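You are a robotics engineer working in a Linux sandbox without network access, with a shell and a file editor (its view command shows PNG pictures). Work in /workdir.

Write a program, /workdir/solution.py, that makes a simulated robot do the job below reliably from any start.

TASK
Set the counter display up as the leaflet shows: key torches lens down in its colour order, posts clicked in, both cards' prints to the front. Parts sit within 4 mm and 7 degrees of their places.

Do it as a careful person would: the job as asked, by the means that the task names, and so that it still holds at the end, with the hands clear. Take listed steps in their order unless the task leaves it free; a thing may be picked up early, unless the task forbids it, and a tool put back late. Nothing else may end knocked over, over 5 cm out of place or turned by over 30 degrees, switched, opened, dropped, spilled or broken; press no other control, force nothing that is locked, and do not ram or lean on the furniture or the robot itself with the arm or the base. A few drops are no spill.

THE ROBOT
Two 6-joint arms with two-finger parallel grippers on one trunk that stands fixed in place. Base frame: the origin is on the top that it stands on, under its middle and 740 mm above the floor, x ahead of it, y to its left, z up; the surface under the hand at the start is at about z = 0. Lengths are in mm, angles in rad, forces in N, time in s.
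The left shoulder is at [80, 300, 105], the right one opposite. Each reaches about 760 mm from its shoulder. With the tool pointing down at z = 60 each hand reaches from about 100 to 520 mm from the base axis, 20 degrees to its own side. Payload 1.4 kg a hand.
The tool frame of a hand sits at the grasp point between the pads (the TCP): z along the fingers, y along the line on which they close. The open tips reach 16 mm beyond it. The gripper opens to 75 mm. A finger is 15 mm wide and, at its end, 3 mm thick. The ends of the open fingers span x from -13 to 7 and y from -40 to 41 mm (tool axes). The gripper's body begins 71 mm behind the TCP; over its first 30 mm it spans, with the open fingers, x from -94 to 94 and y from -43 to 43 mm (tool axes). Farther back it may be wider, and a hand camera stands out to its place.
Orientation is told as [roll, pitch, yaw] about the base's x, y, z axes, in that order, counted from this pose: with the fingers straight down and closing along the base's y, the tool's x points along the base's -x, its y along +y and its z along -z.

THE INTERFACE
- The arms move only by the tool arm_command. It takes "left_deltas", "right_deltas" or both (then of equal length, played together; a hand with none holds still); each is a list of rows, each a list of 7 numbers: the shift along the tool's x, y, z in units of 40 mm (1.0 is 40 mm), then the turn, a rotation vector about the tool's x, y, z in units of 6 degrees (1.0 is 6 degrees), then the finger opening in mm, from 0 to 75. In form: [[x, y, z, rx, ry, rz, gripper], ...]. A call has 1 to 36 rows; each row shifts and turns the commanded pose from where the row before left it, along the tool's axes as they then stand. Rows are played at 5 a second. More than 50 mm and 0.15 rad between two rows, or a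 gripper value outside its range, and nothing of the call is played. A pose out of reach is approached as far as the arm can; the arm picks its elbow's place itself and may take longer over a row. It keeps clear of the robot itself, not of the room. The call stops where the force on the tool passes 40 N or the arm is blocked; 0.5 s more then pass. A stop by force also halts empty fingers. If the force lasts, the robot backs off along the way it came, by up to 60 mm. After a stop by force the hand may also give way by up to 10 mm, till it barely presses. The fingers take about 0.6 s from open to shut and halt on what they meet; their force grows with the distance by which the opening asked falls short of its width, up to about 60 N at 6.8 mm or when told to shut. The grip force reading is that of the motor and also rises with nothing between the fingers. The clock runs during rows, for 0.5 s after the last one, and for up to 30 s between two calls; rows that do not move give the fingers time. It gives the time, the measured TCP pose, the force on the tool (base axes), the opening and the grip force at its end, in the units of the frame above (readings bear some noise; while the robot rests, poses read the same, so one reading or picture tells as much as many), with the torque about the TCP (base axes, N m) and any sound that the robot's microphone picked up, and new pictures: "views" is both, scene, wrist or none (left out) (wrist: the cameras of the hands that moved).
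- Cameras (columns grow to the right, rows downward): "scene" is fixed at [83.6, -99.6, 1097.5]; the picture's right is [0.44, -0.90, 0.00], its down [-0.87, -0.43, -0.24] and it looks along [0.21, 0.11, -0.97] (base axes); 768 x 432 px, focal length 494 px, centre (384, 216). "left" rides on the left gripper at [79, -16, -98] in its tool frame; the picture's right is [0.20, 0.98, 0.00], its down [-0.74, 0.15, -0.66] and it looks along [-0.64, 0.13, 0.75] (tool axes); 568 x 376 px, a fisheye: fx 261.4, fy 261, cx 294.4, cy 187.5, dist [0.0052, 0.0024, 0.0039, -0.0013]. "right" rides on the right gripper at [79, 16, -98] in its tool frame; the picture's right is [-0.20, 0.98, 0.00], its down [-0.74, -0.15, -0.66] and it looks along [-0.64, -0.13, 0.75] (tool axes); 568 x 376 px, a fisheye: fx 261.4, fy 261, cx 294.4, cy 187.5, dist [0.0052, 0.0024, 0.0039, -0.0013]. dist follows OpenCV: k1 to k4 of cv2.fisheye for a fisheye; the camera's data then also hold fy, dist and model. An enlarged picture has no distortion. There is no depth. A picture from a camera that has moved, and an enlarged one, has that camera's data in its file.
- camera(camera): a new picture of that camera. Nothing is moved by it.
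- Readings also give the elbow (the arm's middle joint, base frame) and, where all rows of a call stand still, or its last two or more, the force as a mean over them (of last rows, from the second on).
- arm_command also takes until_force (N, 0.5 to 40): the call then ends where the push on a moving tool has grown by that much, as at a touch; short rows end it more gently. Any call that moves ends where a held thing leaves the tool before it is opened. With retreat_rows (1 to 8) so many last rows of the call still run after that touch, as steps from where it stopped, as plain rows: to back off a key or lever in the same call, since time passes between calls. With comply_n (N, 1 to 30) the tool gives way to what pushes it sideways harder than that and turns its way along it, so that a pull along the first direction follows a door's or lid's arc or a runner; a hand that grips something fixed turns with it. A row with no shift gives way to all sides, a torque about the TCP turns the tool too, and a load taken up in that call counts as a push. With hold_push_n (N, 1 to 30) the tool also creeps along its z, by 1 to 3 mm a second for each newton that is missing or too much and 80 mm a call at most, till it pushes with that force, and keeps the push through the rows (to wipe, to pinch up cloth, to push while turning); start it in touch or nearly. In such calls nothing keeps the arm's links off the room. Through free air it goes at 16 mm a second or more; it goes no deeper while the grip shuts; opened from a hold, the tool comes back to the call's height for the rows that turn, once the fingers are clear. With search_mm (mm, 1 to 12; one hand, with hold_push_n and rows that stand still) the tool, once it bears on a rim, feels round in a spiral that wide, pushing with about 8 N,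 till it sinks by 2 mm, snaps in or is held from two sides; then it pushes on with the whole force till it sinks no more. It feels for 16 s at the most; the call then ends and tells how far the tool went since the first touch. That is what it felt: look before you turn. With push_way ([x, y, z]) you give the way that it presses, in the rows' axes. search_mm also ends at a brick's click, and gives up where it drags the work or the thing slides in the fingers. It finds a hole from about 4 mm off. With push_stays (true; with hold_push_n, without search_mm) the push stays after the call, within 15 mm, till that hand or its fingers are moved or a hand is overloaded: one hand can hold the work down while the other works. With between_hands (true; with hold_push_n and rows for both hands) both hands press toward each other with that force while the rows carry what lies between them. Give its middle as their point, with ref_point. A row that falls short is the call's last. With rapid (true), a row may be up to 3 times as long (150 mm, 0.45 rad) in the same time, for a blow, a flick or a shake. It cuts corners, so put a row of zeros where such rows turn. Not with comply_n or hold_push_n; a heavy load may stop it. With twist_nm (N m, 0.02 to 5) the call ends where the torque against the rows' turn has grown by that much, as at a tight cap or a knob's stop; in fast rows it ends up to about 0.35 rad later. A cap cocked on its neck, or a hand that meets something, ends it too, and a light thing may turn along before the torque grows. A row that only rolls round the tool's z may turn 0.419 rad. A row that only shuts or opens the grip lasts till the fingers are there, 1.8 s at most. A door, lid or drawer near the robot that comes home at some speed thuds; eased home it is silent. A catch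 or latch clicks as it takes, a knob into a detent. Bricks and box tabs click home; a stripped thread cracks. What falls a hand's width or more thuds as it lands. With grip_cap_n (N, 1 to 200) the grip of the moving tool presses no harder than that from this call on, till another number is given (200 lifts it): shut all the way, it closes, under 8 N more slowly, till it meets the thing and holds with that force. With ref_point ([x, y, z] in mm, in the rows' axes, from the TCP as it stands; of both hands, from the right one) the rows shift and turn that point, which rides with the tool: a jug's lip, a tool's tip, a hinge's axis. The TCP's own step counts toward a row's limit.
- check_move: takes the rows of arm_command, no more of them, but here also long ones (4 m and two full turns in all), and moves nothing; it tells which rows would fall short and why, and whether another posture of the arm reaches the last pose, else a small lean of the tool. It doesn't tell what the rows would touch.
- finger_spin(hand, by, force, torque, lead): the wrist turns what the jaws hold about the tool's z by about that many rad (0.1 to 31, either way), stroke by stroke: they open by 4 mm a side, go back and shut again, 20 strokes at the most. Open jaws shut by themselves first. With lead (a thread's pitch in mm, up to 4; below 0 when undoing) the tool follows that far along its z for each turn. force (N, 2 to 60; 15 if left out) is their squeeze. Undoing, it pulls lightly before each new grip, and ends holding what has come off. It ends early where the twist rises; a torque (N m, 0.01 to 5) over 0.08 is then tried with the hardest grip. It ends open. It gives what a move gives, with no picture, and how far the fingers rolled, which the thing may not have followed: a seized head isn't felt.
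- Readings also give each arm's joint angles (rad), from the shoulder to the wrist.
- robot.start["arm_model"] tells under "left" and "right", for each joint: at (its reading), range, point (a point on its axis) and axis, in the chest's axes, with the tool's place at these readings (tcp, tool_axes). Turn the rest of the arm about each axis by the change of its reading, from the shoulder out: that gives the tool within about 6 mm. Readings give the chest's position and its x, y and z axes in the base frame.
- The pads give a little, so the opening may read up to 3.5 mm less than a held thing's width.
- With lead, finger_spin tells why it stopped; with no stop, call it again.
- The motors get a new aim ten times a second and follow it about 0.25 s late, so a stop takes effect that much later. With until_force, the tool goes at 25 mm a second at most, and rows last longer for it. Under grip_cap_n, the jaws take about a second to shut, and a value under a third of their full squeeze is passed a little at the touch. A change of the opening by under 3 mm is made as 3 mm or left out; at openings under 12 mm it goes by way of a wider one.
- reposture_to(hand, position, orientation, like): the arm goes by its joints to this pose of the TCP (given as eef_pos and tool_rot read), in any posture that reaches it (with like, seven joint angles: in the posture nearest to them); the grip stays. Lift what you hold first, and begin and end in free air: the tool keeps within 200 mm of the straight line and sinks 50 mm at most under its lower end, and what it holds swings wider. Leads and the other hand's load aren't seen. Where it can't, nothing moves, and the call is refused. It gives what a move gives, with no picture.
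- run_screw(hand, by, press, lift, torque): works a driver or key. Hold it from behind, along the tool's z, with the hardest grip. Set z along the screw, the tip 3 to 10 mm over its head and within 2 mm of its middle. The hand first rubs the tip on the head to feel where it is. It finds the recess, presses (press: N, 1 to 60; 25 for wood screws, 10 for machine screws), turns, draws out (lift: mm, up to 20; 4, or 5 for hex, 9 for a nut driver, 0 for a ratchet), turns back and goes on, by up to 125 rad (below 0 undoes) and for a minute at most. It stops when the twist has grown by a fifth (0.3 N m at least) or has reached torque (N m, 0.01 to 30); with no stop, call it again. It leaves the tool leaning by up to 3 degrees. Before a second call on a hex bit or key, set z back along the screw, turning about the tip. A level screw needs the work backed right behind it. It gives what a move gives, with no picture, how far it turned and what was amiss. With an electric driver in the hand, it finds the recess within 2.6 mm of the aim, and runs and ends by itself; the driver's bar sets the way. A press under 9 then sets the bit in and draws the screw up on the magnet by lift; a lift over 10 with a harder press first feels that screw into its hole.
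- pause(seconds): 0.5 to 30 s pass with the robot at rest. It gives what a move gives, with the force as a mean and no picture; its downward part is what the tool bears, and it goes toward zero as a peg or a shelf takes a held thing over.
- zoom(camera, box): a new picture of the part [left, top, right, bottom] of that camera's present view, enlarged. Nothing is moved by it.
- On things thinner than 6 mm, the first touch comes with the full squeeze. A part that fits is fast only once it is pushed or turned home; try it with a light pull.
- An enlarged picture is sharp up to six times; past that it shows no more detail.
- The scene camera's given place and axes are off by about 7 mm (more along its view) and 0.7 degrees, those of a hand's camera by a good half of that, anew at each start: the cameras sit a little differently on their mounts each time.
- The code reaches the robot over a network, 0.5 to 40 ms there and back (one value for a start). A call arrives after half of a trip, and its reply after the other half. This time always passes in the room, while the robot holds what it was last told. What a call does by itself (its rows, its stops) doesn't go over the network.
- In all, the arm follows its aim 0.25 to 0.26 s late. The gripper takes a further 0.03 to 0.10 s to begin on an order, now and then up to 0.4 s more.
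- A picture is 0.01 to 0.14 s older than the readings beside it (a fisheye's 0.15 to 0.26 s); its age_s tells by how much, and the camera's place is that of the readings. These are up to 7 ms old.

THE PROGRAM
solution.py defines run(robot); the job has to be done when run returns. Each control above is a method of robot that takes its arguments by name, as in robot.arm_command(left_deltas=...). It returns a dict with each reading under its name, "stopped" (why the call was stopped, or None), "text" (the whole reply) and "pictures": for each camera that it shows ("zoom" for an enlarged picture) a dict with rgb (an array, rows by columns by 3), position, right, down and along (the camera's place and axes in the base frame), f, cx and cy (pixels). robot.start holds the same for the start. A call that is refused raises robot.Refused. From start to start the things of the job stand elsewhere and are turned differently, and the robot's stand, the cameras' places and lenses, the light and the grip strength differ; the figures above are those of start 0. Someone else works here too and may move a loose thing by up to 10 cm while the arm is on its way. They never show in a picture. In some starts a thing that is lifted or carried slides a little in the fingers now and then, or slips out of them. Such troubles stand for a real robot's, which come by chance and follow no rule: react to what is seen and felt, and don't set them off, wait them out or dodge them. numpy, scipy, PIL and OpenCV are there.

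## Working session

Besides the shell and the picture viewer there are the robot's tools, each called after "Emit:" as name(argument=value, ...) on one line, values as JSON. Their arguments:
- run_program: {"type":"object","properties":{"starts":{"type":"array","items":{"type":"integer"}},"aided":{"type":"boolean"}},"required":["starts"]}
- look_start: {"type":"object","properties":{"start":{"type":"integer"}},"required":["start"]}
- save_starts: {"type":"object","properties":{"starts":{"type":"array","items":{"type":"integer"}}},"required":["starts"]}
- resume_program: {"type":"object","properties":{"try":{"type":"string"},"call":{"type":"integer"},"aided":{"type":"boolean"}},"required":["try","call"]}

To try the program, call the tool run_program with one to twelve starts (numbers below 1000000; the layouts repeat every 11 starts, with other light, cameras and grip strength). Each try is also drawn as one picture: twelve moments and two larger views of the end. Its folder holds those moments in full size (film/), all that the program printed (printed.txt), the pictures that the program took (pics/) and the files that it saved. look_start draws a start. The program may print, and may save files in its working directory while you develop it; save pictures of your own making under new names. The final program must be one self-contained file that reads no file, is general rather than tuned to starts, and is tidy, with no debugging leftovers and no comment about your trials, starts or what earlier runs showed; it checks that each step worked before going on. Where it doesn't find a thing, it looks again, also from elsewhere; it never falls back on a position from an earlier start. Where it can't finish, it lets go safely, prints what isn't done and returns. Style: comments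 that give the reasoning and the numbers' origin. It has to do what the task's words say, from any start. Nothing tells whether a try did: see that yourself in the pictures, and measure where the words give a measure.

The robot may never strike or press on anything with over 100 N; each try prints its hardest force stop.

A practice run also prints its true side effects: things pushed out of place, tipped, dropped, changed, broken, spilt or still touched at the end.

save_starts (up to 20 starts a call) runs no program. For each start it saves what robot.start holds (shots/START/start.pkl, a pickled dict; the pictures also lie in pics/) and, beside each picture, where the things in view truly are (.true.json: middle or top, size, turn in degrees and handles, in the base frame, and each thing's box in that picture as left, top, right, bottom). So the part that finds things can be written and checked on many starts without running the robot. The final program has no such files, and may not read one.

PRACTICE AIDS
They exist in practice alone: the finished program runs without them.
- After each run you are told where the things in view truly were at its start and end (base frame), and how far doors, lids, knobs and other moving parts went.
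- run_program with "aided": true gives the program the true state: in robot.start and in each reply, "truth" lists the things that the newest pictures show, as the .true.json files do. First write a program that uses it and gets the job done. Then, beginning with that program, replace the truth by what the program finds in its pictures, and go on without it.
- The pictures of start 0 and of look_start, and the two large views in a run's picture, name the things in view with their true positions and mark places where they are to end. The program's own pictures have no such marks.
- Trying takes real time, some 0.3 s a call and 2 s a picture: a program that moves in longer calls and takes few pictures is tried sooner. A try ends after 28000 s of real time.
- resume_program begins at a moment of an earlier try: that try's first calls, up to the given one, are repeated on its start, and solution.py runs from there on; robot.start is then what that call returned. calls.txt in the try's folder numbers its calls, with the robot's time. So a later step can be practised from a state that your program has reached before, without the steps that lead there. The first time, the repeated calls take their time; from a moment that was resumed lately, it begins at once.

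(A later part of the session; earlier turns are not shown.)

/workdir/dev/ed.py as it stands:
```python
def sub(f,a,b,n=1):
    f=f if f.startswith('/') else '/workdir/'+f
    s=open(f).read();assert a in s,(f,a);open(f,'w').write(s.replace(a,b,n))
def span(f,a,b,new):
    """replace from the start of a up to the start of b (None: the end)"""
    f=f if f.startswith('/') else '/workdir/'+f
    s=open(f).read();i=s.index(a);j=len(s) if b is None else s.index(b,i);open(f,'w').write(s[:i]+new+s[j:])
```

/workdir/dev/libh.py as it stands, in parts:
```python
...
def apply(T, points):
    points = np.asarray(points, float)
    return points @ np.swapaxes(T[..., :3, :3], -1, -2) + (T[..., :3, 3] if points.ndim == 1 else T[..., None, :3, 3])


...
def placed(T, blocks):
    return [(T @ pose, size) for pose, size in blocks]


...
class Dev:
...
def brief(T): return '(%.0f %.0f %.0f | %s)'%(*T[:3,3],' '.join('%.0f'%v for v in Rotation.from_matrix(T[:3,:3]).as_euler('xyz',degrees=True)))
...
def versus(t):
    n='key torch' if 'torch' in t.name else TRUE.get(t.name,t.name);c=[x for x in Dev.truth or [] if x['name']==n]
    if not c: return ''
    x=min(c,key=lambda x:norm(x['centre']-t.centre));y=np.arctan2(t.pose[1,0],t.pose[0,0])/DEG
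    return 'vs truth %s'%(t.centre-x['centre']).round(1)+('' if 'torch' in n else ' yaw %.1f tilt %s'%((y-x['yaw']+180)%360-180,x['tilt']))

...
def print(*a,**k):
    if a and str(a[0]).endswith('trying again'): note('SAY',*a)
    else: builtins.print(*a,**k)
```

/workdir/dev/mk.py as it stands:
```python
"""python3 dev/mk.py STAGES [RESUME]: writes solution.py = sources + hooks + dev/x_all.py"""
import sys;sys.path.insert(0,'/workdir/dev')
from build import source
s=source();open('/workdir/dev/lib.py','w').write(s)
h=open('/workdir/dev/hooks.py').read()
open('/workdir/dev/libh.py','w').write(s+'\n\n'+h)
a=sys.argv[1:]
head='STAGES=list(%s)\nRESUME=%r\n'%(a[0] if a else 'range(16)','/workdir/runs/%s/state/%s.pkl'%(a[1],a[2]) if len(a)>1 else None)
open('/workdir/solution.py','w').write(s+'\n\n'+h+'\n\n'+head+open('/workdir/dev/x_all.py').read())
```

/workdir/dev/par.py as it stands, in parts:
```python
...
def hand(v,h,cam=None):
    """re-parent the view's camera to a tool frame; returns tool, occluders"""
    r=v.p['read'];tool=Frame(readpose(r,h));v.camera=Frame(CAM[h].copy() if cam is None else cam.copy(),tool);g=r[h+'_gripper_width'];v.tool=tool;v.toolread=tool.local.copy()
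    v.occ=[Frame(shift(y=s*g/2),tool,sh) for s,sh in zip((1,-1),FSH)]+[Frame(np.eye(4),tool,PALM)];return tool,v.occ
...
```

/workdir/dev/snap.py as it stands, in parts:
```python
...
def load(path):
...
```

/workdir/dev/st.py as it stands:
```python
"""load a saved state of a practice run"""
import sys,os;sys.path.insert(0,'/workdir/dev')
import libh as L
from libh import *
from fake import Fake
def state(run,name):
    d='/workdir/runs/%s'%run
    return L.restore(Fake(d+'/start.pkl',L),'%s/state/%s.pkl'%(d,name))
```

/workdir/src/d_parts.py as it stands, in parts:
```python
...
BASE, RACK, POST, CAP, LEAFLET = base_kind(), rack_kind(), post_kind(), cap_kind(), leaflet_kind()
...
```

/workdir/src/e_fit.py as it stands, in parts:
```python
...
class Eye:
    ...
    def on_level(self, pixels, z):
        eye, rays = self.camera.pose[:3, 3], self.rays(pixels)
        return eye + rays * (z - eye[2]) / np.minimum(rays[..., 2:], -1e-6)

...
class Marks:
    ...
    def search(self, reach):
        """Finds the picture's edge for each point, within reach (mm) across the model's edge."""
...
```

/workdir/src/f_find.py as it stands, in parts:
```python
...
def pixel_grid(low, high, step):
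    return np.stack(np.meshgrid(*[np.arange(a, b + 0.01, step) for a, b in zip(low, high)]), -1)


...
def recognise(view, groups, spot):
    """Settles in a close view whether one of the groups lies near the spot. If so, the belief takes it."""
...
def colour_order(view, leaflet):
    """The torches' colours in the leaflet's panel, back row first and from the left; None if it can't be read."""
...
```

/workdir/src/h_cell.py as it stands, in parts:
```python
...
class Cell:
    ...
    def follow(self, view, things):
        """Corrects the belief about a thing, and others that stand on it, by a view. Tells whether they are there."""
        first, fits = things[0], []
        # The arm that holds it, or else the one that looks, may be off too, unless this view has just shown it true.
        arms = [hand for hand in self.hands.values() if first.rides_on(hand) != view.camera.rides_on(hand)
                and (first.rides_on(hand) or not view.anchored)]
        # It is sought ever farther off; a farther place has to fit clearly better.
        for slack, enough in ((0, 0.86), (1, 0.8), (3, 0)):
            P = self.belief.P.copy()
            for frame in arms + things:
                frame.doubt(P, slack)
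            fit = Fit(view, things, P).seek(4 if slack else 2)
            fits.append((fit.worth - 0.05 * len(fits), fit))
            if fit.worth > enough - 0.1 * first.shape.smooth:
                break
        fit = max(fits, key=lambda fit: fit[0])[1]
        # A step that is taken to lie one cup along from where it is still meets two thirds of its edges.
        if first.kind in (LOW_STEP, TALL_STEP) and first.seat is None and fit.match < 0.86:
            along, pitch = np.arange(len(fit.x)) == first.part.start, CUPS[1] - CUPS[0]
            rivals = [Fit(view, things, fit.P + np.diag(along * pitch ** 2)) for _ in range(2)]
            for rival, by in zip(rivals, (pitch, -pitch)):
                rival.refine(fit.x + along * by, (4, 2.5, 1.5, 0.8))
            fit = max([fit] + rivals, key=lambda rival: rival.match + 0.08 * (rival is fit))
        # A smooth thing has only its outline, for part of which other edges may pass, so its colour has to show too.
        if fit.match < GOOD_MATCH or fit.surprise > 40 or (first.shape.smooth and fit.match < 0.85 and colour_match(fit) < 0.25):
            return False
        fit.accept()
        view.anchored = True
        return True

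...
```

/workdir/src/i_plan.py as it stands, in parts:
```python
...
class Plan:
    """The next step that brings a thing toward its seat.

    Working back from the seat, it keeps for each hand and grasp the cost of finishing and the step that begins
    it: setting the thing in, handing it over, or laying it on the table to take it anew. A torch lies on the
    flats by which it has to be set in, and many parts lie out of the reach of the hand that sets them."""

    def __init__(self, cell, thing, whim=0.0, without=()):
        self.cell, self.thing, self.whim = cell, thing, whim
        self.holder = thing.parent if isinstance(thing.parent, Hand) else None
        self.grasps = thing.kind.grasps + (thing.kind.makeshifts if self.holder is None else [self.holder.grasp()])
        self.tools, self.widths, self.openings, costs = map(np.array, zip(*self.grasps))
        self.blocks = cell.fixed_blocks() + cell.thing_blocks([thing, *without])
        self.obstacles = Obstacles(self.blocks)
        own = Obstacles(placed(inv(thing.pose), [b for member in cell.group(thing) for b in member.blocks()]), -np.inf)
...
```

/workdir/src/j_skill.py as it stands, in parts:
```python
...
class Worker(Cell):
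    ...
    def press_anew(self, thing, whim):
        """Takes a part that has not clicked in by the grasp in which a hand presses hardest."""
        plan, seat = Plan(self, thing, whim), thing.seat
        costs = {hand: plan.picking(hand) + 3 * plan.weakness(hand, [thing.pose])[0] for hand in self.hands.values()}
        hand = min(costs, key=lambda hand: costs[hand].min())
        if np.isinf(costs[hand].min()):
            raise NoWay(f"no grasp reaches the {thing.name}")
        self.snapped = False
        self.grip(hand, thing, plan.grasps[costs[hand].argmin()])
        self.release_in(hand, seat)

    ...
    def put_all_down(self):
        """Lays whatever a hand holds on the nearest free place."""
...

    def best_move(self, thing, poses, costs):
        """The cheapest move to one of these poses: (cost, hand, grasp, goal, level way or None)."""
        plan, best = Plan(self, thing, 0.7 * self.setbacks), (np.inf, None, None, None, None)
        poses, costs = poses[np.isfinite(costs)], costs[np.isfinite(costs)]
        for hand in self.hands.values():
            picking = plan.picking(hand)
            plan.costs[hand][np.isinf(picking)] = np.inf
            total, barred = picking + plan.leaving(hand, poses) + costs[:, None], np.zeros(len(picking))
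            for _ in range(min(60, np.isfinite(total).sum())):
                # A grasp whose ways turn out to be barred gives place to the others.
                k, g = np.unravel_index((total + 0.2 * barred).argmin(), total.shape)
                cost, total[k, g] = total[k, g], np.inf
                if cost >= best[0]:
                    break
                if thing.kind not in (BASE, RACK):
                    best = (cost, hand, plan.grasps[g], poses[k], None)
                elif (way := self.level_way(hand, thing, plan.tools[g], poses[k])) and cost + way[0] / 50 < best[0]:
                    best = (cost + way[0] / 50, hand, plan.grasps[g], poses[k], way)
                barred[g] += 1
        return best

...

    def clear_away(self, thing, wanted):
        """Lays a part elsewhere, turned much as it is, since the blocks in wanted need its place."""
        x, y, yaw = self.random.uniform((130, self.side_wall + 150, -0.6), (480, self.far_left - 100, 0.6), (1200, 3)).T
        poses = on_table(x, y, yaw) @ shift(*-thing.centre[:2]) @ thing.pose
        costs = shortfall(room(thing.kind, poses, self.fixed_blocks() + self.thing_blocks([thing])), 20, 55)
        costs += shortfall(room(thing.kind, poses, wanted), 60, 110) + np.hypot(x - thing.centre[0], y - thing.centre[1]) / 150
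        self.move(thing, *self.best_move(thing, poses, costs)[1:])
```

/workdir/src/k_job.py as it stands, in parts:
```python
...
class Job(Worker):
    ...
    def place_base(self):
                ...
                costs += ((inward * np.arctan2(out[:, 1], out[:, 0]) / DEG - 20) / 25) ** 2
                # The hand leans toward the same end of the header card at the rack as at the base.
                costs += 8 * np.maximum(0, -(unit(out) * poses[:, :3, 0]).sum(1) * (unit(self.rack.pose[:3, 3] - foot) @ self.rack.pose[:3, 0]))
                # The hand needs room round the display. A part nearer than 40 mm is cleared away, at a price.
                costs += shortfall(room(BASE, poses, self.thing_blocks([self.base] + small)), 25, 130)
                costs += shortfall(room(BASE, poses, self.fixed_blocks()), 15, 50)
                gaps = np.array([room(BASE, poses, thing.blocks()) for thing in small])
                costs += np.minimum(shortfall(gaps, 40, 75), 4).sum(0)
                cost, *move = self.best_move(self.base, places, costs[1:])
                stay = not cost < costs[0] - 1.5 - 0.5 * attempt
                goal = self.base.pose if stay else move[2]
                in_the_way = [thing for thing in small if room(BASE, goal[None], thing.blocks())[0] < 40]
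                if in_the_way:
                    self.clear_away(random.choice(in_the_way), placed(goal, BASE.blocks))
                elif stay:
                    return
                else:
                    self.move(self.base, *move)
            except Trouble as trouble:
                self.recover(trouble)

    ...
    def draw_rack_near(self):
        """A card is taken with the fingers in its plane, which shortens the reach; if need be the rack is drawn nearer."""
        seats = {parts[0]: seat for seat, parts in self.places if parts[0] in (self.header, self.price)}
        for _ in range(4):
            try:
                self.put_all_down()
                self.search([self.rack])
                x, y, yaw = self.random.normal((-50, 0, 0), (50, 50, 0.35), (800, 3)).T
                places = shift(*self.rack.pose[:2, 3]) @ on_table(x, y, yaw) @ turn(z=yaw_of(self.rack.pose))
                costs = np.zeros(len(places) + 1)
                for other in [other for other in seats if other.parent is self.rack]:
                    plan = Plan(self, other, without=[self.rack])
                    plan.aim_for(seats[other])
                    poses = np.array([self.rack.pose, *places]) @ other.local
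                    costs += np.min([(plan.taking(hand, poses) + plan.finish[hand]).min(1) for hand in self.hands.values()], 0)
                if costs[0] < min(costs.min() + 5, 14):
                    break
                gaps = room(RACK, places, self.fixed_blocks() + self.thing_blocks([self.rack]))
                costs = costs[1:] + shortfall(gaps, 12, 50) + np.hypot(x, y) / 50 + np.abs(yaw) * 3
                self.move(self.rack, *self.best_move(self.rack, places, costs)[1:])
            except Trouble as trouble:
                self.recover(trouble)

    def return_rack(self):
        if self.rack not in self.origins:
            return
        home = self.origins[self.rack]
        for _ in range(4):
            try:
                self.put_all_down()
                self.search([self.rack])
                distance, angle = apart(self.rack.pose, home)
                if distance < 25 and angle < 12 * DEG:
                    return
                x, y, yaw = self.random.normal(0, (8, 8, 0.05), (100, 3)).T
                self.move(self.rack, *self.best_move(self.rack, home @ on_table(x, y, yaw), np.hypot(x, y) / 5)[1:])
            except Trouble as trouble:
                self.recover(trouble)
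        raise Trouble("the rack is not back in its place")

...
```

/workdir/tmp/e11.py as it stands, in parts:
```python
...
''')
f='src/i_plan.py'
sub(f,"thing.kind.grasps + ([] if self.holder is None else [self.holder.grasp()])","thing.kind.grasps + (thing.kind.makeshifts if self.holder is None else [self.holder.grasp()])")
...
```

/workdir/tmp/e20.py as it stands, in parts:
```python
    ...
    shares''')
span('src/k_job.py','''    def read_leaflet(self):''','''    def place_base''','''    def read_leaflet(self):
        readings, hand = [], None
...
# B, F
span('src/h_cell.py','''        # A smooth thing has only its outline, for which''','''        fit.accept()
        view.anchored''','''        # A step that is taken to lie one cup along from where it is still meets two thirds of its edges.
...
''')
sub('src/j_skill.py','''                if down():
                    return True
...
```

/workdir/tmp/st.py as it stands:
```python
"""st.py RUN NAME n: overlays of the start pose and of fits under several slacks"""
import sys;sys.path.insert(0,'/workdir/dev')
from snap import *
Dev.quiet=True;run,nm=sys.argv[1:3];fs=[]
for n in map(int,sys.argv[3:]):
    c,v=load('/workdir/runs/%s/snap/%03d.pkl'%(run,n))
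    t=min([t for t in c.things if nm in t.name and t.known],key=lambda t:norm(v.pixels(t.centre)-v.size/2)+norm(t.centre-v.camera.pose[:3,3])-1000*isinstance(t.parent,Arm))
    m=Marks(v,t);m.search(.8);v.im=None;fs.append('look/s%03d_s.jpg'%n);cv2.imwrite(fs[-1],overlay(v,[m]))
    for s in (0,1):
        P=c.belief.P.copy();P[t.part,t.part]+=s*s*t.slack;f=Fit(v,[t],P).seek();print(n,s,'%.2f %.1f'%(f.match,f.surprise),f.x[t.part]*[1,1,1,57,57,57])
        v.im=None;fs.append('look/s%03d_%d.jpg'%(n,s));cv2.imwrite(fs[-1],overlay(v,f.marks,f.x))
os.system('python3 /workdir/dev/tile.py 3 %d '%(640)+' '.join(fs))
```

```bash
cd /workdir && cat > tmp/e21.py <<'EOF'
import sys;sys.path.insert(0,'/workdir/dev')
from ed import *
sub('src/j_skill.py','def best_move(self, thing, poses, costs):','def best_move(self, thing, poses, costs, whim):')
sub('src/j_skill.py','Plan(self, thing, 0.7 * self.setbacks)','Plan(self, thing, whim)')
sub('src/j_skill.py','def clear_away(self, thing, wanted):','def clear_away(self, thing, wanted, whim):')
sub('src/j_skill.py','self.best_move(thing, poses, costs)[1:]','self.best_move(thing, poses, costs, whim)[1:]')
sub('src/k_job.py','self.best_move(self.base, places, costs[1:])','self.best_move(self.base, places, costs[1:], 0.2 * attempt)')
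sub('src/k_job.py','placed(goal, BASE.blocks))','placed(goal, BASE.blocks), 0.2 * attempt)')
sub('src/k_job.py','''        for _ in range(4):
            try:
                self.put_all_down()
                self.search([self.rack])
                x, y, yaw = self.random.normal((-50''','''        for attempt in range(5):
            try:
                self.put_all_down()
                self.search([self.rack])
                x, y, yaw = self.random.normal((-50''')
sub('src/k_job.py','self.best_move(self.rack, places, costs)[1:]','self.best_move(self.rack, places, costs, 0.7 * attempt)[1:]')
sub('src/k_job.py','''        for _ in range(4):
            try:
                self.put_all_down()
                self.search([self.rack])
                distance''','''        for attempt in range(6):
            try:
                self.put_all_down()
                self.search([self.rack])
                distance''')
sub('src/k_job.py','np.hypot(x, y) / 5)[1:]','np.hypot(x, y) / 5, 0.7 * attempt)[1:]')
sub('src/i_plan.py','''flats by which it has to be set in, and many parts lie out of the reach of the hand that sets them."""''','''flats by which it has to be set in, and many parts lie out of the reach of the hand that sets them.
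    After a failure, chance costs up to whim keep it from trying the same again."""''')
EOF
python3 tmp/e21.py && python3 dev/mk.py && cat > tmp/k1.py <<'EOF'
import sys;sys.path.insert(0,'/workdir/dev')
from snap import *
import os;os.chdir('/workdir/tmp')
Dev.quiet=True
c,v=load('/workdir/runs/029_start37/snap/078.pkl')
for t in c.things:
    if 'step' in t.name: print(t.name,brief(t.pose),versus(t))
for t in c.things:
    if 'step' in t.name and t.parent is None:
        print(c.follow(v,[t]),t.name,brief(t.pose),versus(t))
EOF
python3 tmp/k1.py; grep -n "^\[7[6-9] \|^\[8[0-3] " runs/029_start37/log.txt | grep -v glide | cut -c1-200
```

```text
tall step (396 60 -0 | 0 0 22) vs truth [21.3 49.3 -0.5] yaw 178.8 tilt 0
low step (209 105 10 | -0 -0 83) vs truth [-1.6  1.9 -0.7] yaw -0.1 tilt 0
True tall step (373 15 -0 | 0 0 22) vs truth [-2.3  4.3 -0.5] yaw 179.5 tilt 0
125:[76 c115 277s]   fit right base match 0.89 surprise 0 n 340 moved 0.4/0.0
126:[76 c115 277s]   fit right low step match 0.91 surprise 1 n 261 moved 0.5/0.3
127:[77 c116 279s]   fit left base match 0.90 surprise 3 n 366 moved 1.2/0.2
128:[77 c116 279s]   fit left low step match 0.86 surprise 1 n 391 moved 0.5/0.2
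129:[77 c116 279s]   fit left low step match 0.90 surprise 1 n 386 moved 0.9/0.3
130:[77 c116 279s] STATE 116
131:[77 c116 279s] DONE low step miss 0.5 0.1 vs truth [-1.6  1.9 -0.7] yaw -0.1 tilt 0
132:[77 c116 279s] PLAN tall step left take cost 0.0 at (396 60 -0 | 0 0 22) (-3 0 30 | 180 12 180)
133:[77 c116 279s] > take left tall step
134:[77 c116 279s] > grip left tall step
135:[78 c118 283s]   fit left tall step match 0.08 surprise 0 n 411 moved 0.3/0.0
136:[78 c118 284s]   fit left tall step match 0.10 surprise 2 n 343 moved 5.4/0.8
137:[78 c118 284s]   fit left tall step match 0.77 surprise 9 n 367 moved 37.6/0.8
138:[78 c118 284s] < grip TROUBLE the tall step has moved
139:[78 c118 284s] < take TROUBLE the tall step has moved
140:[78 c118 284s] SAY the tall step has moved; trying again
141:[78 c118 285s] PLAN tall step left take cost 0.8 at (416 33 -0 | 0 0 23) (-3 0 30 | 180 12 180)
142:[78 c118 285s] > take left tall step
143:[78 c118 285s] > grip left tall step
144:[79 c120 288s]   fit left tall step match 0.68 surprise 2 n 388 moved 2.4/0.3
145:[79 c120 288s]   fit left tall step match 0.68 surprise 0 n 392 moved 2.4/0.3
146:[79 c120 288s]   fit left tall step match 0.67 surprise 0 n 396 moved 2.4/0.3
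148:[80 c122 291s]   fit left tall step match 0.73 surprise 0 n 348 moved 0.6/0.0
149:[80 c122 291s]   fit left tall step match 0.72 surprise 0 n 351 moved 0.7/0.0
150:[80 c122 291s]   fit left tall step match 0.72 surprise 0 n 335 moved 0.7/0.1
153:[81 c126 297s]   fit left tall step match 0.71 surprise 2 n 332 moved 1.4/0.2
154:[81 c126 298s]   fit left tall step match 0.68 surprise 0 n 330 moved 1.5/0.3
155:[81 c126 298s]   fit left tall step match 0.69 surprise 0 n 338 moved 1.5/0.2
156:[81 c126 298s] STATE 126
157:[81 c126 298s] PLAN tall step left set in cost 0.6 at (413 34 23 | 1 0 22) 
158:[81 c126 298s] > set_in left
159:[81 c126 298s] > park right
160:[82 c129 310s]   fit left base+ match 0.79 surprise 1 n 375 moved 2.8/0.3
161:[82 c129 310s]   fit left base+ match 0.82 surprise 1 n 367 moved 2.9/0.3
162:[83 c130 312s]   fit left tall step match 0.68 surprise 0 n 315 moved 0.4/0.0
163:[83 c130 312s]   fit left tall step match 0.67 surprise 0 n 331 moved 0.5/0.1
164:[83 c130 313s]   fit left tall step match 0.66 surprise 0 n 323 moved 0.5/0.1
166:[83 c131 314s] > second_eye left
167:[83 c132 319s] > lower left
```

```bash
cd /workdir && python3 - <<'EOF'
import sys;sys.path.insert(0,'/workdir/dev')
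from ed import *
sub('src/h_cell.py',' and first.seat is None and fit.match < 0.86',' and fit.match < 0.86')
EOF
python3 dev/mk.py; cat > tmp/k2.py <<'EOF'
import sys;sys.path.insert(0,'/workdir/dev')
from snap import *
from st import state
import os;os.chdir('/workdir/tmp')
Dev.quiet=True
c,v=load('/workdir/runs/029_start27/snap/004.pkl')
t=c.things[0];print(t.name,t.found)
pixels = pixel_grid((0, 0), v.size - 1, 2)
spot=v.on_level(v.size/2,apply(LEAFLET.rests[0],LEAFLET.sketch.centre)[2])
L.recognise(v,[[t]],spot);print(t.found,brief(t.pose),np.sqrt(np.diag(c.belief.P)[t.part]),np.sqrt(np.diag(c.belief.P)[c.scene_camera.part]))
print(colour_order(v,t),brief(t.pose))
c=state('029_start35','end')
print(brief(c.rack.pose))
def mv(thing,hand,grasp,goal,way): print('MOVE',hand and hand.side,goal is not None and brief(goal),way and way[0]);raise SystemExit
c.move=mv;c.search=lambda t:None;c.put_all_down=lambda:None
t0=time.time()
try: c.draw_rack_near()
finally: print(time.time()-t0)
EOF
python3 tmp/k2.py; grep "rec .*leaflet" runs/029_start27/log.txt | head -3
```

```text
leaflet False
True (540 -205 0 | -0 -0 -83) [20.69 20.78  0.03  0.    0.    0.05] [ 6.98  6.95 11.81  0.01  0.01  0.01]
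['green', 'purple', 'red', 'yellow', 'red', 'yellow', 'green', 'purple'] (537 -203 0 | -0 -0 -83)
(530 -469 -0 | 0 -0 -92)
MOVE right (432 -518 0 | 0 0 -89) 0
10.579184770584106
[4 c11 29s]   rec scene leaflet [ 579. -302.   37.] True match 0.17 colour 0.16 (548 -221 -0 | 0 0 -82)
```

```bash
cd /workdir && python3 -c "import runpy;runpy.run_path('solution.py')" && df -h . | tail -1 && cat dev/sum.py
```

```text
/dev/vda        252G  7.4G   74G  10% /
"""python3 dev/sum.py RUN [STARTS...]: what went amiss in each try"""
import sys,glob,re,os
run=sys.argv[1];want=sys.argv[2:]
for d in sorted(glob.glob('/workdir/runs/%s_start*'%run),key=lambda d:int(d.split('start')[-1])):
    k=d.split('start')[-1]
    if want and k not in want: continue
    if not os.path.exists(d+'/log.txt'): print(k,'no log');continue
    L=open(d+'/log.txt').read().split('\n')
    plans=[l for l in L if ' PLAN ' in l]
    steps={s:sum(' %s cost'%s in l for l in plans) for s in('take','set in','hand over','lay down')}
    print('== start',k,'layout',int(k)%11,[l for l in L if l.startswith('[')][-1].split(']')[0]+']',steps,'unseen',sum('UNSEEN' in l for l in L),'clear',sum('> clear_away' in l for l in L))
    for l in L:
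        if 'SAY' in l or 'lower False' in l or '> lose' in l or 'Traceback' in l or ('>>' in l and 'click' not in l and 'snap' not in l) or re.search(r'< (survey|read_leaflet|complete|return_rack|place_base)',l): print('   ',l[:190])
```

Emit:
run_program(starts=[42,43,44,45,46,47,48,49,50,51,52], aided=true)

```text
start 42: the program ran to its end; ended at 1193 s after 830 calls; force stops 0; side effects: none; picture: runs/030_start42/film.png
truly, at the start (base frame, mm): display base middle [385.0, 217.0, 15.0], turned -85.0 degrees; low step middle [140.0, 146.0, 12.0], turned -152.0 degrees; key torch middle [380.0, 482.0, 11.0], turned 66.0 degrees; key torch middle [240.0, 392.0, 11.0], turned 104.0 degrees; key torch middle [409.0, 624.0, 11.0], turned 107.0 degrees; key torch middle [277.0, 543.0, 11.0], turned 80.0 degrees; tall step middle [239.0, -143.0, 24.0], turned -40.0 degrees; key torch middle [238.0, 472.0, 11.0], turned 96.0 degrees; key torch middle [380.0, 548.0, 11.0], turned 79.0 degrees; key torch middle [309.0, 652.0, 11.0], turned 91.0 degrees; key torch middle [363.0, 409.0, 11.0], turned 86.0 degrees; post cap middle [209.0, 313.0, 8.0], turned 92.0 degrees; post cap middle [220.0, 607.0, 8.0], turned 128.0 degrees; header card middle [521.0, -47.0, 36.0], turned -70.0 degrees; price card middle [472.0, -65.0, 23.0], turned -70.0 degrees; display post middle [437.0, 29.0, 84.0], turned -70.0 degrees
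truly, at the end (base frame, mm): display base middle [244.0, -50.0, 15.0], turned -91.0 degrees; low step middle [215.0, -50.0, 22.0], turned 89.0 degrees; key torch middle [264.0, -74.0, 74.0], turned -92.0 degrees; key torch middle [263.0, -121.0, 74.0], turned -93.0 degrees; key torch middle [215.0, -73.0, 50.0], turned -92.0 degrees; key torch middle [264.0, -26.0, 74.0], turned -92.0 degrees; tall step middle [265.0, -49.0, 34.0], turned 89.0 degrees; key torch middle [265.0, 22.0, 74.0], turned -92.0 degrees; key torch middle [214.0, -122.0, 50.0], turned -91.0 degrees; key torch middle [216.0, 23.0, 50.0], turned -91.0 degrees; key torch middle [216.0, -25.0, 50.0], turned -92.0 degrees; post cap middle [304.0, 49.0, 165.0], turned -91.0 degrees; post cap middle [301.0, -151.0, 165.0], turned 89.0 degrees; header card middle [303.0, -51.0, 125.0], turned -91.0 degrees; price card middle [180.0, -48.0, 27.0], turned -91.0 degrees; display post middle [304.0, 50.0, 88.0], turned -91.0 degrees
The display is set up.
real 1725 s; misses 0.4/0 0.5/0 0.6/1 0.4/2 0.5/1 0.4/1 0.5/2 0.8/1 0.8/1 1.1/1 0.1/0 0.0/0 0.3/0 0.5/0 0.4/0 0.7/0

start 43: the program ran to its end; ended at 1183 s after 837 calls; force stops 0; side effects: none; picture: runs/030_start43/film.png
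truly, at the start (base frame, mm): display base middle [340.0, -273.0, 15.0], turned 27.0 degrees; low step middle [80.0, -477.0, 12.0], turned 159.0 degrees; key torch middle [389.0, -13.0, 11.0], turned 79.0 degrees; key torch middle [265.0, -100.0, 11.0], turned 69.0 degrees; key torch middle [413.0, 156.0, 11.0], turned 100.0 degrees; key torch middle [287.0, 39.0, 11.0], turned 77.0 degrees; tall step middle [355.0, -537.0, 24.0], turned -116.0 degrees; key torch middle [269.0, -25.0, 11.0], turned 73.0 degrees; key torch middle [447.0, 64.0, 11.0], turned 77.0 degrees; key torch middle [280.0, 107.0, 11.0], turned 77.0 degrees; key torch middle [401.0, -106.0, 11.0], turned 89.0 degrees; post cap middle [151.0, 85.0, 8.0], turned 50.0 degrees; post cap middle [153.0, -76.0, 8.0], turned 133.0 degrees; header card middle [610.0, -525.0, 36.0], turned -109.0 degrees; price card middle [561.0, -508.0, 23.0], turned -109.0 degrees; display post middle [593.0, -414.0, 84.0], turned -109.0 degrees
truly, at the end (base frame, mm): display base middle [375.0, -302.0, 15.0], turned -18.0 degrees; low step middle [365.0, -330.0, 22.0], turned -18.0 degrees; key torch middle [404.0, -291.0, 74.0], turned -18.0 degrees; key torch middle [343.0, -323.0, 50.0], turned -19.0 degrees; key torch middle [388.0, -338.0, 50.0], turned -19.0 degrees; key torch middle [358.0, -276.0, 74.0], turned -19.0 degrees; tall step middle [381.0, -283.0, 34.0], turned 162.0 degrees; key torch middle [312.0, -261.0, 74.0], turned -18.0 degrees; key torch middle [434.0, -353.0, 50.0], turned -19.0 degrees; key torch middle [297.0, -309.0, 50.0], turned -19.0 degrees; key torch middle [449.0, -306.0, 74.0], turned -19.0 degrees; post cap middle [488.0, -277.0, 165.0], turned -18.0 degrees; post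 cap middle [298.0, -216.0, 165.0], turned -18.0 degrees; header card middle [393.0, -246.0, 125.0], turned -18.0 degrees; price card middle [355.0, -362.0, 27.0], turned -18.0 degrees; display post middle [298.0, -216.0, 88.0], turned -17.0 degrees
The display is set up.
real 1653 s; misses 0.5/0 0.5/0 0.5/0 0.4/1 0.6/1 0.6/1 0.8/2 0.6/1 0.5/1 0.6/1 0.1/0 0.0/0 0.7/0 0.3/0 0.3/0 0.6/0

start 44: the program ran to its end; ended at 1108 s after 840 calls; force stops 0; side effects: none; picture: runs/030_start44/film.png
truly, at the start (base frame, mm): display base middle [355.0, -84.0, 15.0], turned 93.0 degrees; low step middle [602.0, -240.0, 12.0], turned 94.0 degrees; key torch middle [373.0, 182.0, 11.0], turned 66.0 degrees; key torch middle [186.0, 28.0, 11.0], turned 61.0 degrees; key torch middle [480.0, 201.0, 11.0], turned 98.0 degrees; key torch middle [259.0, 244.0, 11.0], turned 87.0 degrees; tall step middle [206.0, -347.0, 24.0], turned -81.0 degrees; key torch middle [262.0, 103.0, 11.0], turned 89.0 degrees; key torch middle [394.0, 289.0, 11.0], turned 69.0 degrees; key torch middle [233.0, 332.0, 11.0], turned 88.0 degrees; key torch middle [408.0, 95.0, 11.0], turned 95.0 degrees; post cap middle [479.0, -34.0, 8.0], turned -23.0 degrees; header card middle [466.0, -356.0, 36.0], turned -82.0 degrees; price card middle [415.0, -363.0, 23.0], turned -82.0 degrees; display post middle [401.0, -264.0, 84.0], turned -82.0 degrees; display post middle [428.0, -462.0, 84.0], turned -82.0 degrees
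truly, at the end (base frame, mm): display base middle [302.0, -100.0, 15.0], turned 11.0 degrees; low step middle [308.0, -129.0, 22.0], turned -169.0 degrees; key torch middle [322.0, -76.0, 74.0], turned 10.0 degrees; key torch middle [285.0, -134.0, 50.0], turned 10.0 degrees; key torch middle [331.0, -124.0, 50.0], turned 10.0 degrees; key torch middle [274.0, -85.0, 74.0], turned 10.0 degrees; tall step middle [298.0, -80.0, 34.0], turned 11.0 degrees; key torch middle [227.0, -94.0, 74.0], turned 10.0 degrees; key torch middle [379.0, -115.0, 50.0], turned 9.0 degrees; key torch middle [238.0, -142.0, 50.0], turned 9.0 degrees; key torch middle [369.0, -67.0, 74.0], turned 9.0 degrees; post cap middle [389.0, -24.0, 165.0], turned 11.0 degrees; header card middle [292.0, -42.0, 125.0], turned 11.0 degrees; price card middle [313.0, -162.0, 27.0], turned 10.0 degrees; display post middle [389.0, -24.0, 88.0], turned 10.0 degrees; card stand middle [438.0, -360.0, 14.0], turned -82.0 degrees
The display is set up.
real 1584 s; misses 0.8/0 0.8/0 0.5/1 0.8/2 1.7/2 0.8/1 0.8/1 0.9/1 1.2/2 1.1/2 0.2/1 0.1/1 0.3/0 0.1/0 0.4/0 0.5/0

start 45: the program ran to its end; ended at 1171 s after 840 calls; force stops 0; side effects: none; picture: runs/030_start45/film.png
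truly, at the start (base frame, mm): display base middle [362.0, -108.0, 15.0], turned 4.0 degrees; low step middle [107.0, -107.0, 12.0], turned -86.0 degrees; key torch middle [478.0, 150.0, 11.0], turned 90.0 degrees; key torch middle [186.0, 78.0, 11.0], turned 93.0 degrees; key torch middle [406.0, 331.0, 11.0], turned 71.0 degrees; key torch middle [195.0, 231.0, 11.0], turned 60.0 degrees; tall step middle [220.0, -460.0, 24.0], turned -103.0 degrees; key torch middle [290.0, 183.0, 11.0], turned 69.0 degrees; key torch middle [414.0, 254.0, 11.0], turned 75.0 degrees; key torch middle [299.0, 342.0, 11.0], turned 35.0 degrees; key torch middle [485.0, 37.0, 11.0], turned 107.0 degrees; post cap middle [480.0, 284.0, 8.0], turned 47.0 degrees; post cap middle [311.0, 57.0, 8.0], turned -121.0 degrees; header card middle [586.0, -257.0, 36.0], turned -92.0 degrees; price card middle [534.0, -256.0, 23.0], turned -92.0 degrees; display post middle [537.0, -156.0, 84.0], turned -92.0 degrees
truly, at the end (base frame, mm): display base middle [334.0, -143.0, 15.0], turned 0.0 degrees; low step middle [334.0, -171.0, 22.0], turned 0.0 degrees; key torch middle [357.0, -121.0, 74.0], turned 0.0 degrees; key torch middle [309.0, -171.0, 50.0], turned -1.0 degrees; key torch middle [358.0, -171.0, 50.0], turned -1.0 degrees; key torch middle [309.0, -122.0, 74.0], turned 0.0 degrees; tall step middle [333.0, -122.0, 34.0], turned 1.0 degrees; key torch middle [262.0, -122.0, 74.0], turned 0.0 degrees; key torch middle [405.0, -171.0, 50.0], turned 0.0 degrees; key torch middle [261.0, -171.0, 50.0], turned 0.0 degrees; key torch middle [406.0, -121.0, 74.0], turned 0.0 degrees; post cap middle [434.0, -83.0, 165.0], turned -180.0 degrees; post cap middle [233.0, -84.0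, 165.0], turned -180.0 degrees; header card middle [333.0, -84.0, 125.0], turned 0.0 degrees; price card middle [334.0, -205.0, 27.0], turned 0.0 degrees; display post middle [233.0, -85.0, 88.0], turned 0.0 degrees
The display is set up.
real 1631 s; misses 0.5/0 0.3/0 0.6/1 0.5/1 0.4/1 0.6/1 1.1/1 0.8/1 0.6/2 0.7/1 0.0/0 0.1/0 0.6/0 0.4/0 0.4/0 0.5/0

start 46: the program ran to its end; ended at 1196 s after 834 calls; force stops 0; side effects: none; picture: runs/030_start46/film.png
truly, at the start (base frame, mm): display base middle [269.0, -273.0, 15.0], turned -12.0 degrees; low step middle [99.0, -493.0, 12.0], turned -46.0 degrees; key torch middle [418.0, -14.0, 11.0], turned 77.0 degrees; key torch middle [280.0, -130.0, 11.0], turned 101.0 degrees; key torch middle [384.0, 110.0, 11.0], turned 71.0 degrees; key torch middle [254.0, 39.0, 11.0], turned 77.0 degrees; tall step middle [432.0, -525.0, 24.0], turned -66.0 degrees; key torch middle [157.0, -66.0, 11.0], turned 98.0 degrees; key torch middle [407.0, 47.0, 11.0], turned 81.0 degrees; key torch middle [206.0, 118.0, 11.0], turned 95.0 degrees; key torch middle [385.0, -117.0, 11.0], turned 108.0 degrees; post cap middle [301.0, 196.0, 8.0], turned 16.0 degrees; post cap middle [452.0, 111.0, 8.0], turned 66.0 degrees; header card middle [581.0, -475.0, 36.0], turned -93.0 degrees; price card middle [529.0, -472.0, 23.0], turned -93.0 degrees; display post middle [534.0, -372.0, 84.0], turned -93.0 degrees
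truly, at the end (base frame, mm): display base middle [313.0, -286.0, 15.0], turned -9.0 degrees; low step middle [309.0, -315.0, 22.0], turned 171.0 degrees; key torch middle [340.0, -270.0, 74.0], turned -10.0 degrees; key torch middle [285.0, -312.0, 50.0], turned -8.0 degrees; key torch middle [332.0, -319.0, 50.0], turned -10.0 degrees; key torch middle [293.0, -263.0, 74.0], turned -11.0 degrees; tall step middle [317.0, -265.0, 34.0], turned -9.0 degrees; key torch middle [245.0, -255.0, 74.0], turned -9.0 degrees; key torch middle [379.0, -327.0, 50.0], turned -10.0 degrees; key torch middle [238.0, -305.0, 50.0], turned -10.0 degrees; key torch middle [388.0, -277.0, 74.0], turned -11.0 degrees; post cap middle [421.0, -243.0, 165.0], turned -9.0 degrees; post cap middle [224.0, -212.0, 165.0], turned -9.0 degrees; header card middle [321.0, -228.0, 125.0], turned -9.0 degrees; price card middle [303.0, -348.0, 27.0], turned -9.0 degrees; display post middle [223.0, -212.0, 88.0], turned -9.0 degrees
The display is set up.
real 1665 s; misses 0.6/0 0.4/0 0.7/1 0.3/1 0.6/1 0.8/1 0.7/1 0.8/3 0.8/1 0.7/2 0.1/0 0.1/0 0.5/0 0.4/0 0.4/0 0.4/0

start 47: the program ran to its end; ended at 1069 s after 785 calls; force stops 0; side effects: none; picture: runs/030_start47/film.png
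truly, at the start (base frame, mm): display base middle [278.0, -273.0, 15.0], turned -54.0 degrees; low step middle [569.0, -508.0, 12.0], turned 91.0 degrees; key torch middle [384.0, -24.0, 11.0], turned 74.0 degrees; key torch middle [284.0, -87.0, 11.0], turned 84.0 degrees; key torch middle [469.0, 136.0, 11.0], turned 32.0 degrees; key torch middle [164.0, 26.0, 11.0], turned 69.0 degrees; tall step middle [171.0, -471.0, 24.0], turned -178.0 degrees; key torch middle [283.0, 18.0, 11.0], turned 61.0 degrees; key torch middle [469.0, -29.0, 11.0], turned 89.0 degrees; key torch middle [335.0, 132.0, 11.0], turned 47.0 degrees; key torch middle [406.0, -95.0, 11.0], turned 84.0 degrees; post cap middle [100.0, -105.0, 8.0], turned 120.0 degrees; post cap middle [483.0, -137.0, 8.0], turned -82.0 degrees; header card middle [463.0, -568.0, 36.0], turned -94.0 degrees; price card middle [411.0, -564.0, 23.0], turned -94.0 degrees; display post middle [418.0, -465.0, 84.0], turned -94.0 degrees
truly, at the end (base frame, mm): display base middle [352.0, -280.0, 15.0], turned -19.0 degrees; low step middle [343.0, -307.0, 22.0], turned 161.0 degrees; key torch middle [381.0, -269.0, 74.0], turned -20.0 degrees; key torch middle [321.0, -300.0, 50.0], turned -20.0 degrees; key torch middle [365.0, -315.0, 50.0], turned -21.0 degrees; key torch middle [411.0, -331.0, 50.0], turned -20.0 degrees; tall step middle [359.0, -260.0, 34.0], turned 161.0 degrees; key torch middle [290.0, -237.0, 74.0], turned -21.0 degrees; key torch middle [336.0, -253.0, 74.0], turned -20.0 degrees; key torch middle [274.0, -284.0, 50.0], turned -20.0 degrees; key torch middle [427.0, -284.0, 74.0], turned -21.0 degrees; post cap middle [277.0, -191.0, 165.0], turned 160.0 degrees; post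 cap middle [466.0, -258.0, 165.0], turned -19.0 degrees; header card middle [371.0, -224.0, 125.0], turned -19.0 degrees; price card middle [331.0, -340.0, 27.0], turned -20.0 degrees; display post middle [277.0, -191.0, 88.0], turned -20.0 degrees
The display is set up.
real 1510 s; misses 0.5/0 0.3/0 0.6/1 0.8/1 0.5/1 0.6/1 0.6/1 0.9/2 0.3/1 0.7/2 0.1/0 0.1/0 0.5/0 0.3/0 0.4/0 0.6/0

start 48: the program ran to its end; ended at 1238 s after 862 calls; force stops 0; side effects: none; picture: runs/030_start48/film.png
truly, at the start (base frame, mm): display base middle [182.0, 107.0, 15.0], turned 83.0 degrees; low step middle [261.0, -107.0, 12.0], turned -20.0 degrees; key torch middle [406.0, 386.0, 11.0], turned 75.0 degrees; key torch middle [382.0, 200.0, 11.0], turned 82.0 degrees; key torch middle [401.0, 516.0, 11.0], turned 63.0 degrees; key torch middle [194.0, 345.0, 11.0], turned 71.0 degrees; tall step middle [398.0, 60.0, 24.0], turned -158.0 degrees; key torch middle [287.0, 396.0, 11.0], turned 92.0 degrees; key torch middle [385.0, 448.0, 11.0], turned 81.0 degrees; key torch middle [206.0, 487.0, 11.0], turned 75.0 degrees; key torch middle [403.0, 316.0, 11.0], turned 59.0 degrees; post cap middle [572.0, 38.0, 8.0], turned 120.0 degrees; post cap middle [233.0, 570.0, 8.0], turned 64.0 degrees; header card middle [489.0, -168.0, 36.0], turned -90.0 degrees; price card middle [437.0, -169.0, 23.0], turned -90.0 degrees; display post middle [437.0, -69.0, 84.0], turned -90.0 degrees
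truly, at the end (base frame, mm): display base middle [262.0, -141.0, 15.0], turned 5.0 degrees; low step middle [264.0, -169.0, 22.0], turned -175.0 degrees; key torch middle [285.0, -119.0, 74.0], turned 4.0 degrees; key torch middle [332.0, -116.0, 74.0], turned 3.0 degrees; key torch middle [289.0, -167.0, 50.0], turned 3.0 degrees; key torch middle [237.0, -123.0, 74.0], turned 4.0 degrees; tall step middle [260.0, -120.0, 34.0], turned -176.0 degrees; key torch middle [189.0, -126.0, 74.0], turned 4.0 degrees; key torch middle [337.0, -164.0, 50.0], turned 4.0 degrees; key torch middle [193.0, -175.0, 50.0], turned 4.0 degrees; key torch middle [241.0, -171.0, 50.0], turned 4.0 degrees; post cap middle [158.0, -90.0, 165.0], turned 5.0 degrees; post cap middle [357.0, -75.0, 165.0], turned 4.0 degrees; header card middle [258.0, -82.0, 125.0], turned 5.0 degrees; price card middle [267.0, -204.0, 27.0], turned 4.0 degrees; display post middle [158.0, -90.0, 88.0], turned 4.0 degrees
The display is set up.
real 1786 s; misses 0.8/1 0.4/0 0.9/2 0.5/2 0.7/2 1.0/2 0.9/2 0.5/1 0.6/1 0.6/2 0.1/0 0.0/0 0.6/2 0.4/1 0.5/0 0.9/0

start 49: the program ran to its end; ended at 1284 s after 852 calls; force stops 0; side effects: none; picture: runs/030_start49/film.png
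truly, at the start (base frame, mm): display base middle [261.0, -278.0, 15.0], turned -126.0 degrees; low step middle [145.0, -503.0, 12.0], turned -33.0 degrees; key torch middle [413.0, -17.0, 11.0], turned 75.0 degrees; key torch middle [303.0, -100.0, 11.0], turned 79.0 degrees; key torch middle [411.0, 154.0, 11.0], turned 48.0 degrees; key torch middle [285.0, 48.0, 11.0], turned 81.0 degrees; tall step middle [347.0, -541.0, 24.0], turned -97.0 degrees; key torch middle [291.0, -27.0, 11.0], turned 76.0 degrees; key torch middle [372.0, 81.0, 11.0], turned 79.0 degrees; key torch middle [187.0, 67.0, 11.0], turned 61.0 degrees; key torch middle [399.0, -101.0, 11.0], turned 74.0 degrees; post cap middle [440.0, -253.0, 8.0], turned -86.0 degrees; post cap middle [122.0, -89.0, 8.0], turned 95.0 degrees; header card middle [534.0, -541.0, 36.0], turned -61.0 degrees; price card middle [488.0, -566.0, 23.0], turned -61.0 degrees; display post middle [440.0, -478.0, 84.0], turned -61.0 degrees
truly, at the end (base frame, mm): display base middle [330.0, -294.0, 15.0], turned -157.0 degrees; low step middle [319.0, -267.0, 22.0], turned 23.0 degrees; key torch middle [317.0, -322.0, 74.0], turned -158.0 degrees; key torch middle [272.0, -340.0, 74.0], turned -159.0 degrees; key torch middle [297.0, -276.0, 50.0], turned -158.0 degrees; key torch middle [361.0, -304.0, 74.0], turned -158.0 degrees; tall step middle [339.0, -313.0, 34.0], turned 23.0 degrees; key torch middle [405.0, -286.0, 74.0], turned -158.0 degrees; key torch middle [253.0, -294.0, 50.0], turned -158.0 degrees; key torch middle [385.0, -240.0, 50.0], turned -158.0 degrees; key torch middle [342.0, -258.0, 50.0], turned -158.0 degrees; post cap middle [446.0, -310.0, 165.0], turned -158.0 degrees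; post cap middle [261.0, -387.0, 165.0], turned 23.0 degrees; header card middle [353.0, -348.0, 125.0], turned -157.0 degrees; price card middle [305.0, -236.0, 27.0], turned -157.0 degrees; display post middle [445.0, -309.0, 88.0], turned 23.0 degrees
The display is set up.
real 1749 s; misses 0.4/1 0.4/1 0.8/1 0.4/1 0.4/1 0.5/1 0.8/1 0.8/1 0.4/1 0.7/2 0.1/0 0.1/0 0.7/0 0.4/1 0.1/0 0.4/1

start 50: the program ran to its end; ended at 1023 s after 707 calls; force stops 0; side effects: none; picture: runs/030_start50/film.png
truly, at the start (base frame, mm): display base middle [358.0, -270.0, 15.0], turned 164.0 degrees; low step middle [138.0, -498.0, 12.0], turned 130.0 degrees; key torch middle [369.0, -13.0, 11.0], turned 83.0 degrees; key torch middle [281.0, -110.0, 11.0], turned 71.0 degrees; key torch middle [408.0, 148.0, 11.0], turned 96.0 degrees; key torch middle [225.0, 41.0, 11.0], turned 81.0 degrees; tall step middle [349.0, -521.0, 24.0], turned 68.0 degrees; key torch middle [264.0, -33.0, 11.0], turned 84.0 degrees; key torch middle [468.0, 13.0, 11.0], turned 98.0 degrees; key torch middle [337.0, 68.0, 11.0], turned 74.0 degrees; key torch middle [385.0, -118.0, 11.0], turned 102.0 degrees; post cap middle [129.0, -225.0, 8.0], turned 156.0 degrees; post cap middle [383.0, 246.0, 8.0], turned 77.0 degrees; header card middle [539.0, -538.0, 36.0], turned -103.0 degrees; price card middle [489.0, -526.0, 23.0], turned -103.0 degrees; display post middle [512.0, -429.0, 84.0], turned -103.0 degrees
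truly, at the end (base frame, mm): display base middle [342.0, -294.0, 15.0], turned -165.0 degrees; low step middle [335.0, -267.0, 22.0], turned -165.0 degrees; key torch middle [325.0, -321.0, 74.0], turned -165.0 degrees; key torch middle [279.0, -334.0, 74.0], turned -165.0 degrees; key torch middle [312.0, -273.0, 50.0], turned -167.0 degrees; key torch middle [266.0, -286.0, 50.0], turned -166.0 degrees; tall step middle [348.0, -314.0, 34.0], turned -164.0 degrees; key torch middle [417.0, -294.0, 74.0], turned -163.0 degrees; key torch middle [371.0, -307.0, 74.0], turned -165.0 degrees; key torch middle [405.0, -248.0, 50.0], turned -166.0 degrees; key torch middle [359.0, -261.0, 50.0], turned -165.0 degrees; post cap middle [129.0, -225.0, 8.0], turned 156.0 degrees; post cap middle [383.0, 246.0, 8.0], turned 77.0 degrees; header card middle [541.0, -541.0, 36.0], turned -104.0 degrees; price card middle [490.0, -529.0, 23.0], turned -104.0 degrees; display post middle [454.0, -325.0, 88.0], turned -165.0 degrees
Stopped: the header card could not be brought to its place.
Not in place: header card, cap, cap, price card
real 1415 s; misses 0.7/0 0.4/0 0.2/4 0.4/2 0.4/0 0.3/2 0.5/2 1.1/0 0.2/1 0.6/1 0.0/0 0.0/0

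start 51: the program ran to its end; ended at 1160 s after 818 calls; force stops 0; side effects: none; picture: runs/030_start51/film.png
truly, at the start (base frame, mm): display base middle [270.0, -238.0, 15.0], turned -92.0 degrees; low step middle [29.0, -484.0, 12.0], turned -54.0 degrees; key torch middle [421.0, -8.0, 11.0], turned 89.0 degrees; key torch middle [123.0, -103.0, 11.0], turned 96.0 degrees; key torch middle [422.0, 186.0, 11.0], turned 89.0 degrees; key torch middle [127.0, 22.0, 11.0], turned 112.0 degrees; tall step middle [275.0, -489.0, 24.0], turned -68.0 degrees; key torch middle [240.0, 1.0, 11.0], turned 89.0 degrees; key torch middle [328.0, 139.0, 11.0], turned 46.0 degrees; key torch middle [165.0, 196.0, 11.0], turned 96.0 degrees; key torch middle [327.0, -55.0, 11.0], turned 54.0 degrees; post cap middle [437.0, 74.0, 8.0], turned 68.0 degrees; post cap middle [451.0, -163.0, 8.0], turned 35.0 degrees; header card middle [480.0, -438.0, 36.0], turned -116.0 degrees; price card middle [434.0, -415.0, 23.0], turned -116.0 degrees; display post middle [477.0, -326.0, 84.0], turned -116.0 degrees
truly, at the end (base frame, mm): display base middle [297.0, -250.0, 15.0], turned -24.0 degrees; low step middle [285.0, -276.0, 22.0], turned -24.0 degrees; key torch middle [328.0, -240.0, 74.0], turned -25.0 degrees; key torch middle [264.0, -267.0, 50.0], turned -25.0 degrees; key torch middle [308.0, -286.0, 50.0], turned -26.0 degrees; key torch middle [284.0, -221.0, 74.0], turned -25.0 degrees; tall step middle [306.0, -230.0, 34.0], turned -24.0 degrees; key torch middle [240.0, -202.0, 74.0], turned -25.0 degrees; key torch middle [352.0, -306.0, 50.0], turned -26.0 degrees; key torch middle [220.0, -247.0, 50.0], turned -25.0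 degrees; key torch middle [372.0, -260.0, 74.0], turned -25.0 degrees; post cap middle [412.0, -236.0, 165.0], turned -24.0 degrees; post cap middle [229.0, -156.0, 165.0], turned 156.0 degrees; header card middle [320.0, -195.0, 125.0], turned -24.0 degrees; price card middle [271.0, -307.0, 27.0], turned -24.0 degrees; display post middle [229.0, -155.0, 88.0], turned -25.0 degrees
The display is set up.
real 1664 s; misses 0.4/0 0.6/0 0.7/1 0.5/1 0.7/1 1.0/1 0.8/2 0.6/2 0.6/2 0.9/2 0.1/0 0.0/0 0.9/0 0.4/0 0.3/0 0.6/0

start 52: the program ran to its end; ended at 2351 s after 1543 calls; force stops 0; side effects: none; picture: runs/030_start52/film.png
truly, at the start (base frame, mm): display base middle [288.0, -79.0, 15.0], turned 169.0 degrees; low step middle [171.0, -371.0, 12.0], turned -87.0 degrees; key torch middle [361.0, 180.0, 11.0], turned 81.0 degrees; key torch middle [122.0, 70.0, 11.0], turned 46.0 degrees; key torch middle [324.0, 327.0, 11.0], turned 65.0 degrees; key torch middle [163.0, 242.0, 11.0], turned 75.0 degrees; tall step middle [244.0, -401.0, 24.0], turned 88.0 degrees; key torch middle [229.0, 96.0, 11.0], turned 97.0 degrees; key torch middle [443.0, 155.0, 11.0], turned 82.0 degrees; key torch middle [226.0, 346.0, 11.0], turned 59.0 degrees; key torch middle [318.0, 58.0, 11.0], turned 95.0 degrees; post cap middle [384.0, 255.0, 8.0], turned 169.0 degrees; post cap middle [426.0, 62.0, 8.0], turned 149.0 degrees; header card middle [421.0, -399.0, 36.0], turned -114.0 degrees; price card middle [373.0, -378.0, 23.0], turned -114.0 degrees; display post middle [414.0, -286.0, 84.0], turned -114.0 degrees
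truly, at the end (base frame, mm): display base middle [344.0, -141.0, 15.0], turned -133.0 degrees; low step middle [323.0, -122.0, 22.0], turned 47.0 degrees; key torch middle [343.0, -174.0, 74.0], turned -137.0 degrees; key torch middle [339.0, -104.0, 50.0], turned -134.0 degrees; key torch middle [307.0, -140.0, 50.0], turned -134.0 degrees; key torch middle [273.0, -175.0, 50.0], turned -134.0 degrees; tall step middle [359.0, -156.0, 34.0], turned -133.0 degrees; key torch middle [408.0, -103.0, 74.0], turned -133.0 degrees; key torch middle [375.0, -138.0, 74.0], turned -134.0 degrees; key torch middle [371.0, -69.0, 50.0], turned -134.0 degrees; key torch middle [311.0, -208.0, 74.0], turned -134.0 degrees; post cap middle [384.0, 255.0, 8.0], turned 169.0 degrees; post cap middle [426.0, 62.0, 8.0], turned 149.0 degrees; header card middle [393.0, -165.0, 43.0], turned -130.0 degrees; price card middle [373.0, -378.0, 23.0], turned -114.0 degrees; display post middle [455.0, -109.0, 88.0], turned -133.0 degrees
Stopped: the header card could not be brought to its place.
Not in place: header card, cap, cap, price card
real 2752 s; misses 0.3/0 0.3/0 0.1/1 0.5/1 0.2/4 0.8/1 0.8/0 0.9/1 1.0/1 0.7/1 0.3/0 0.5/1
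```

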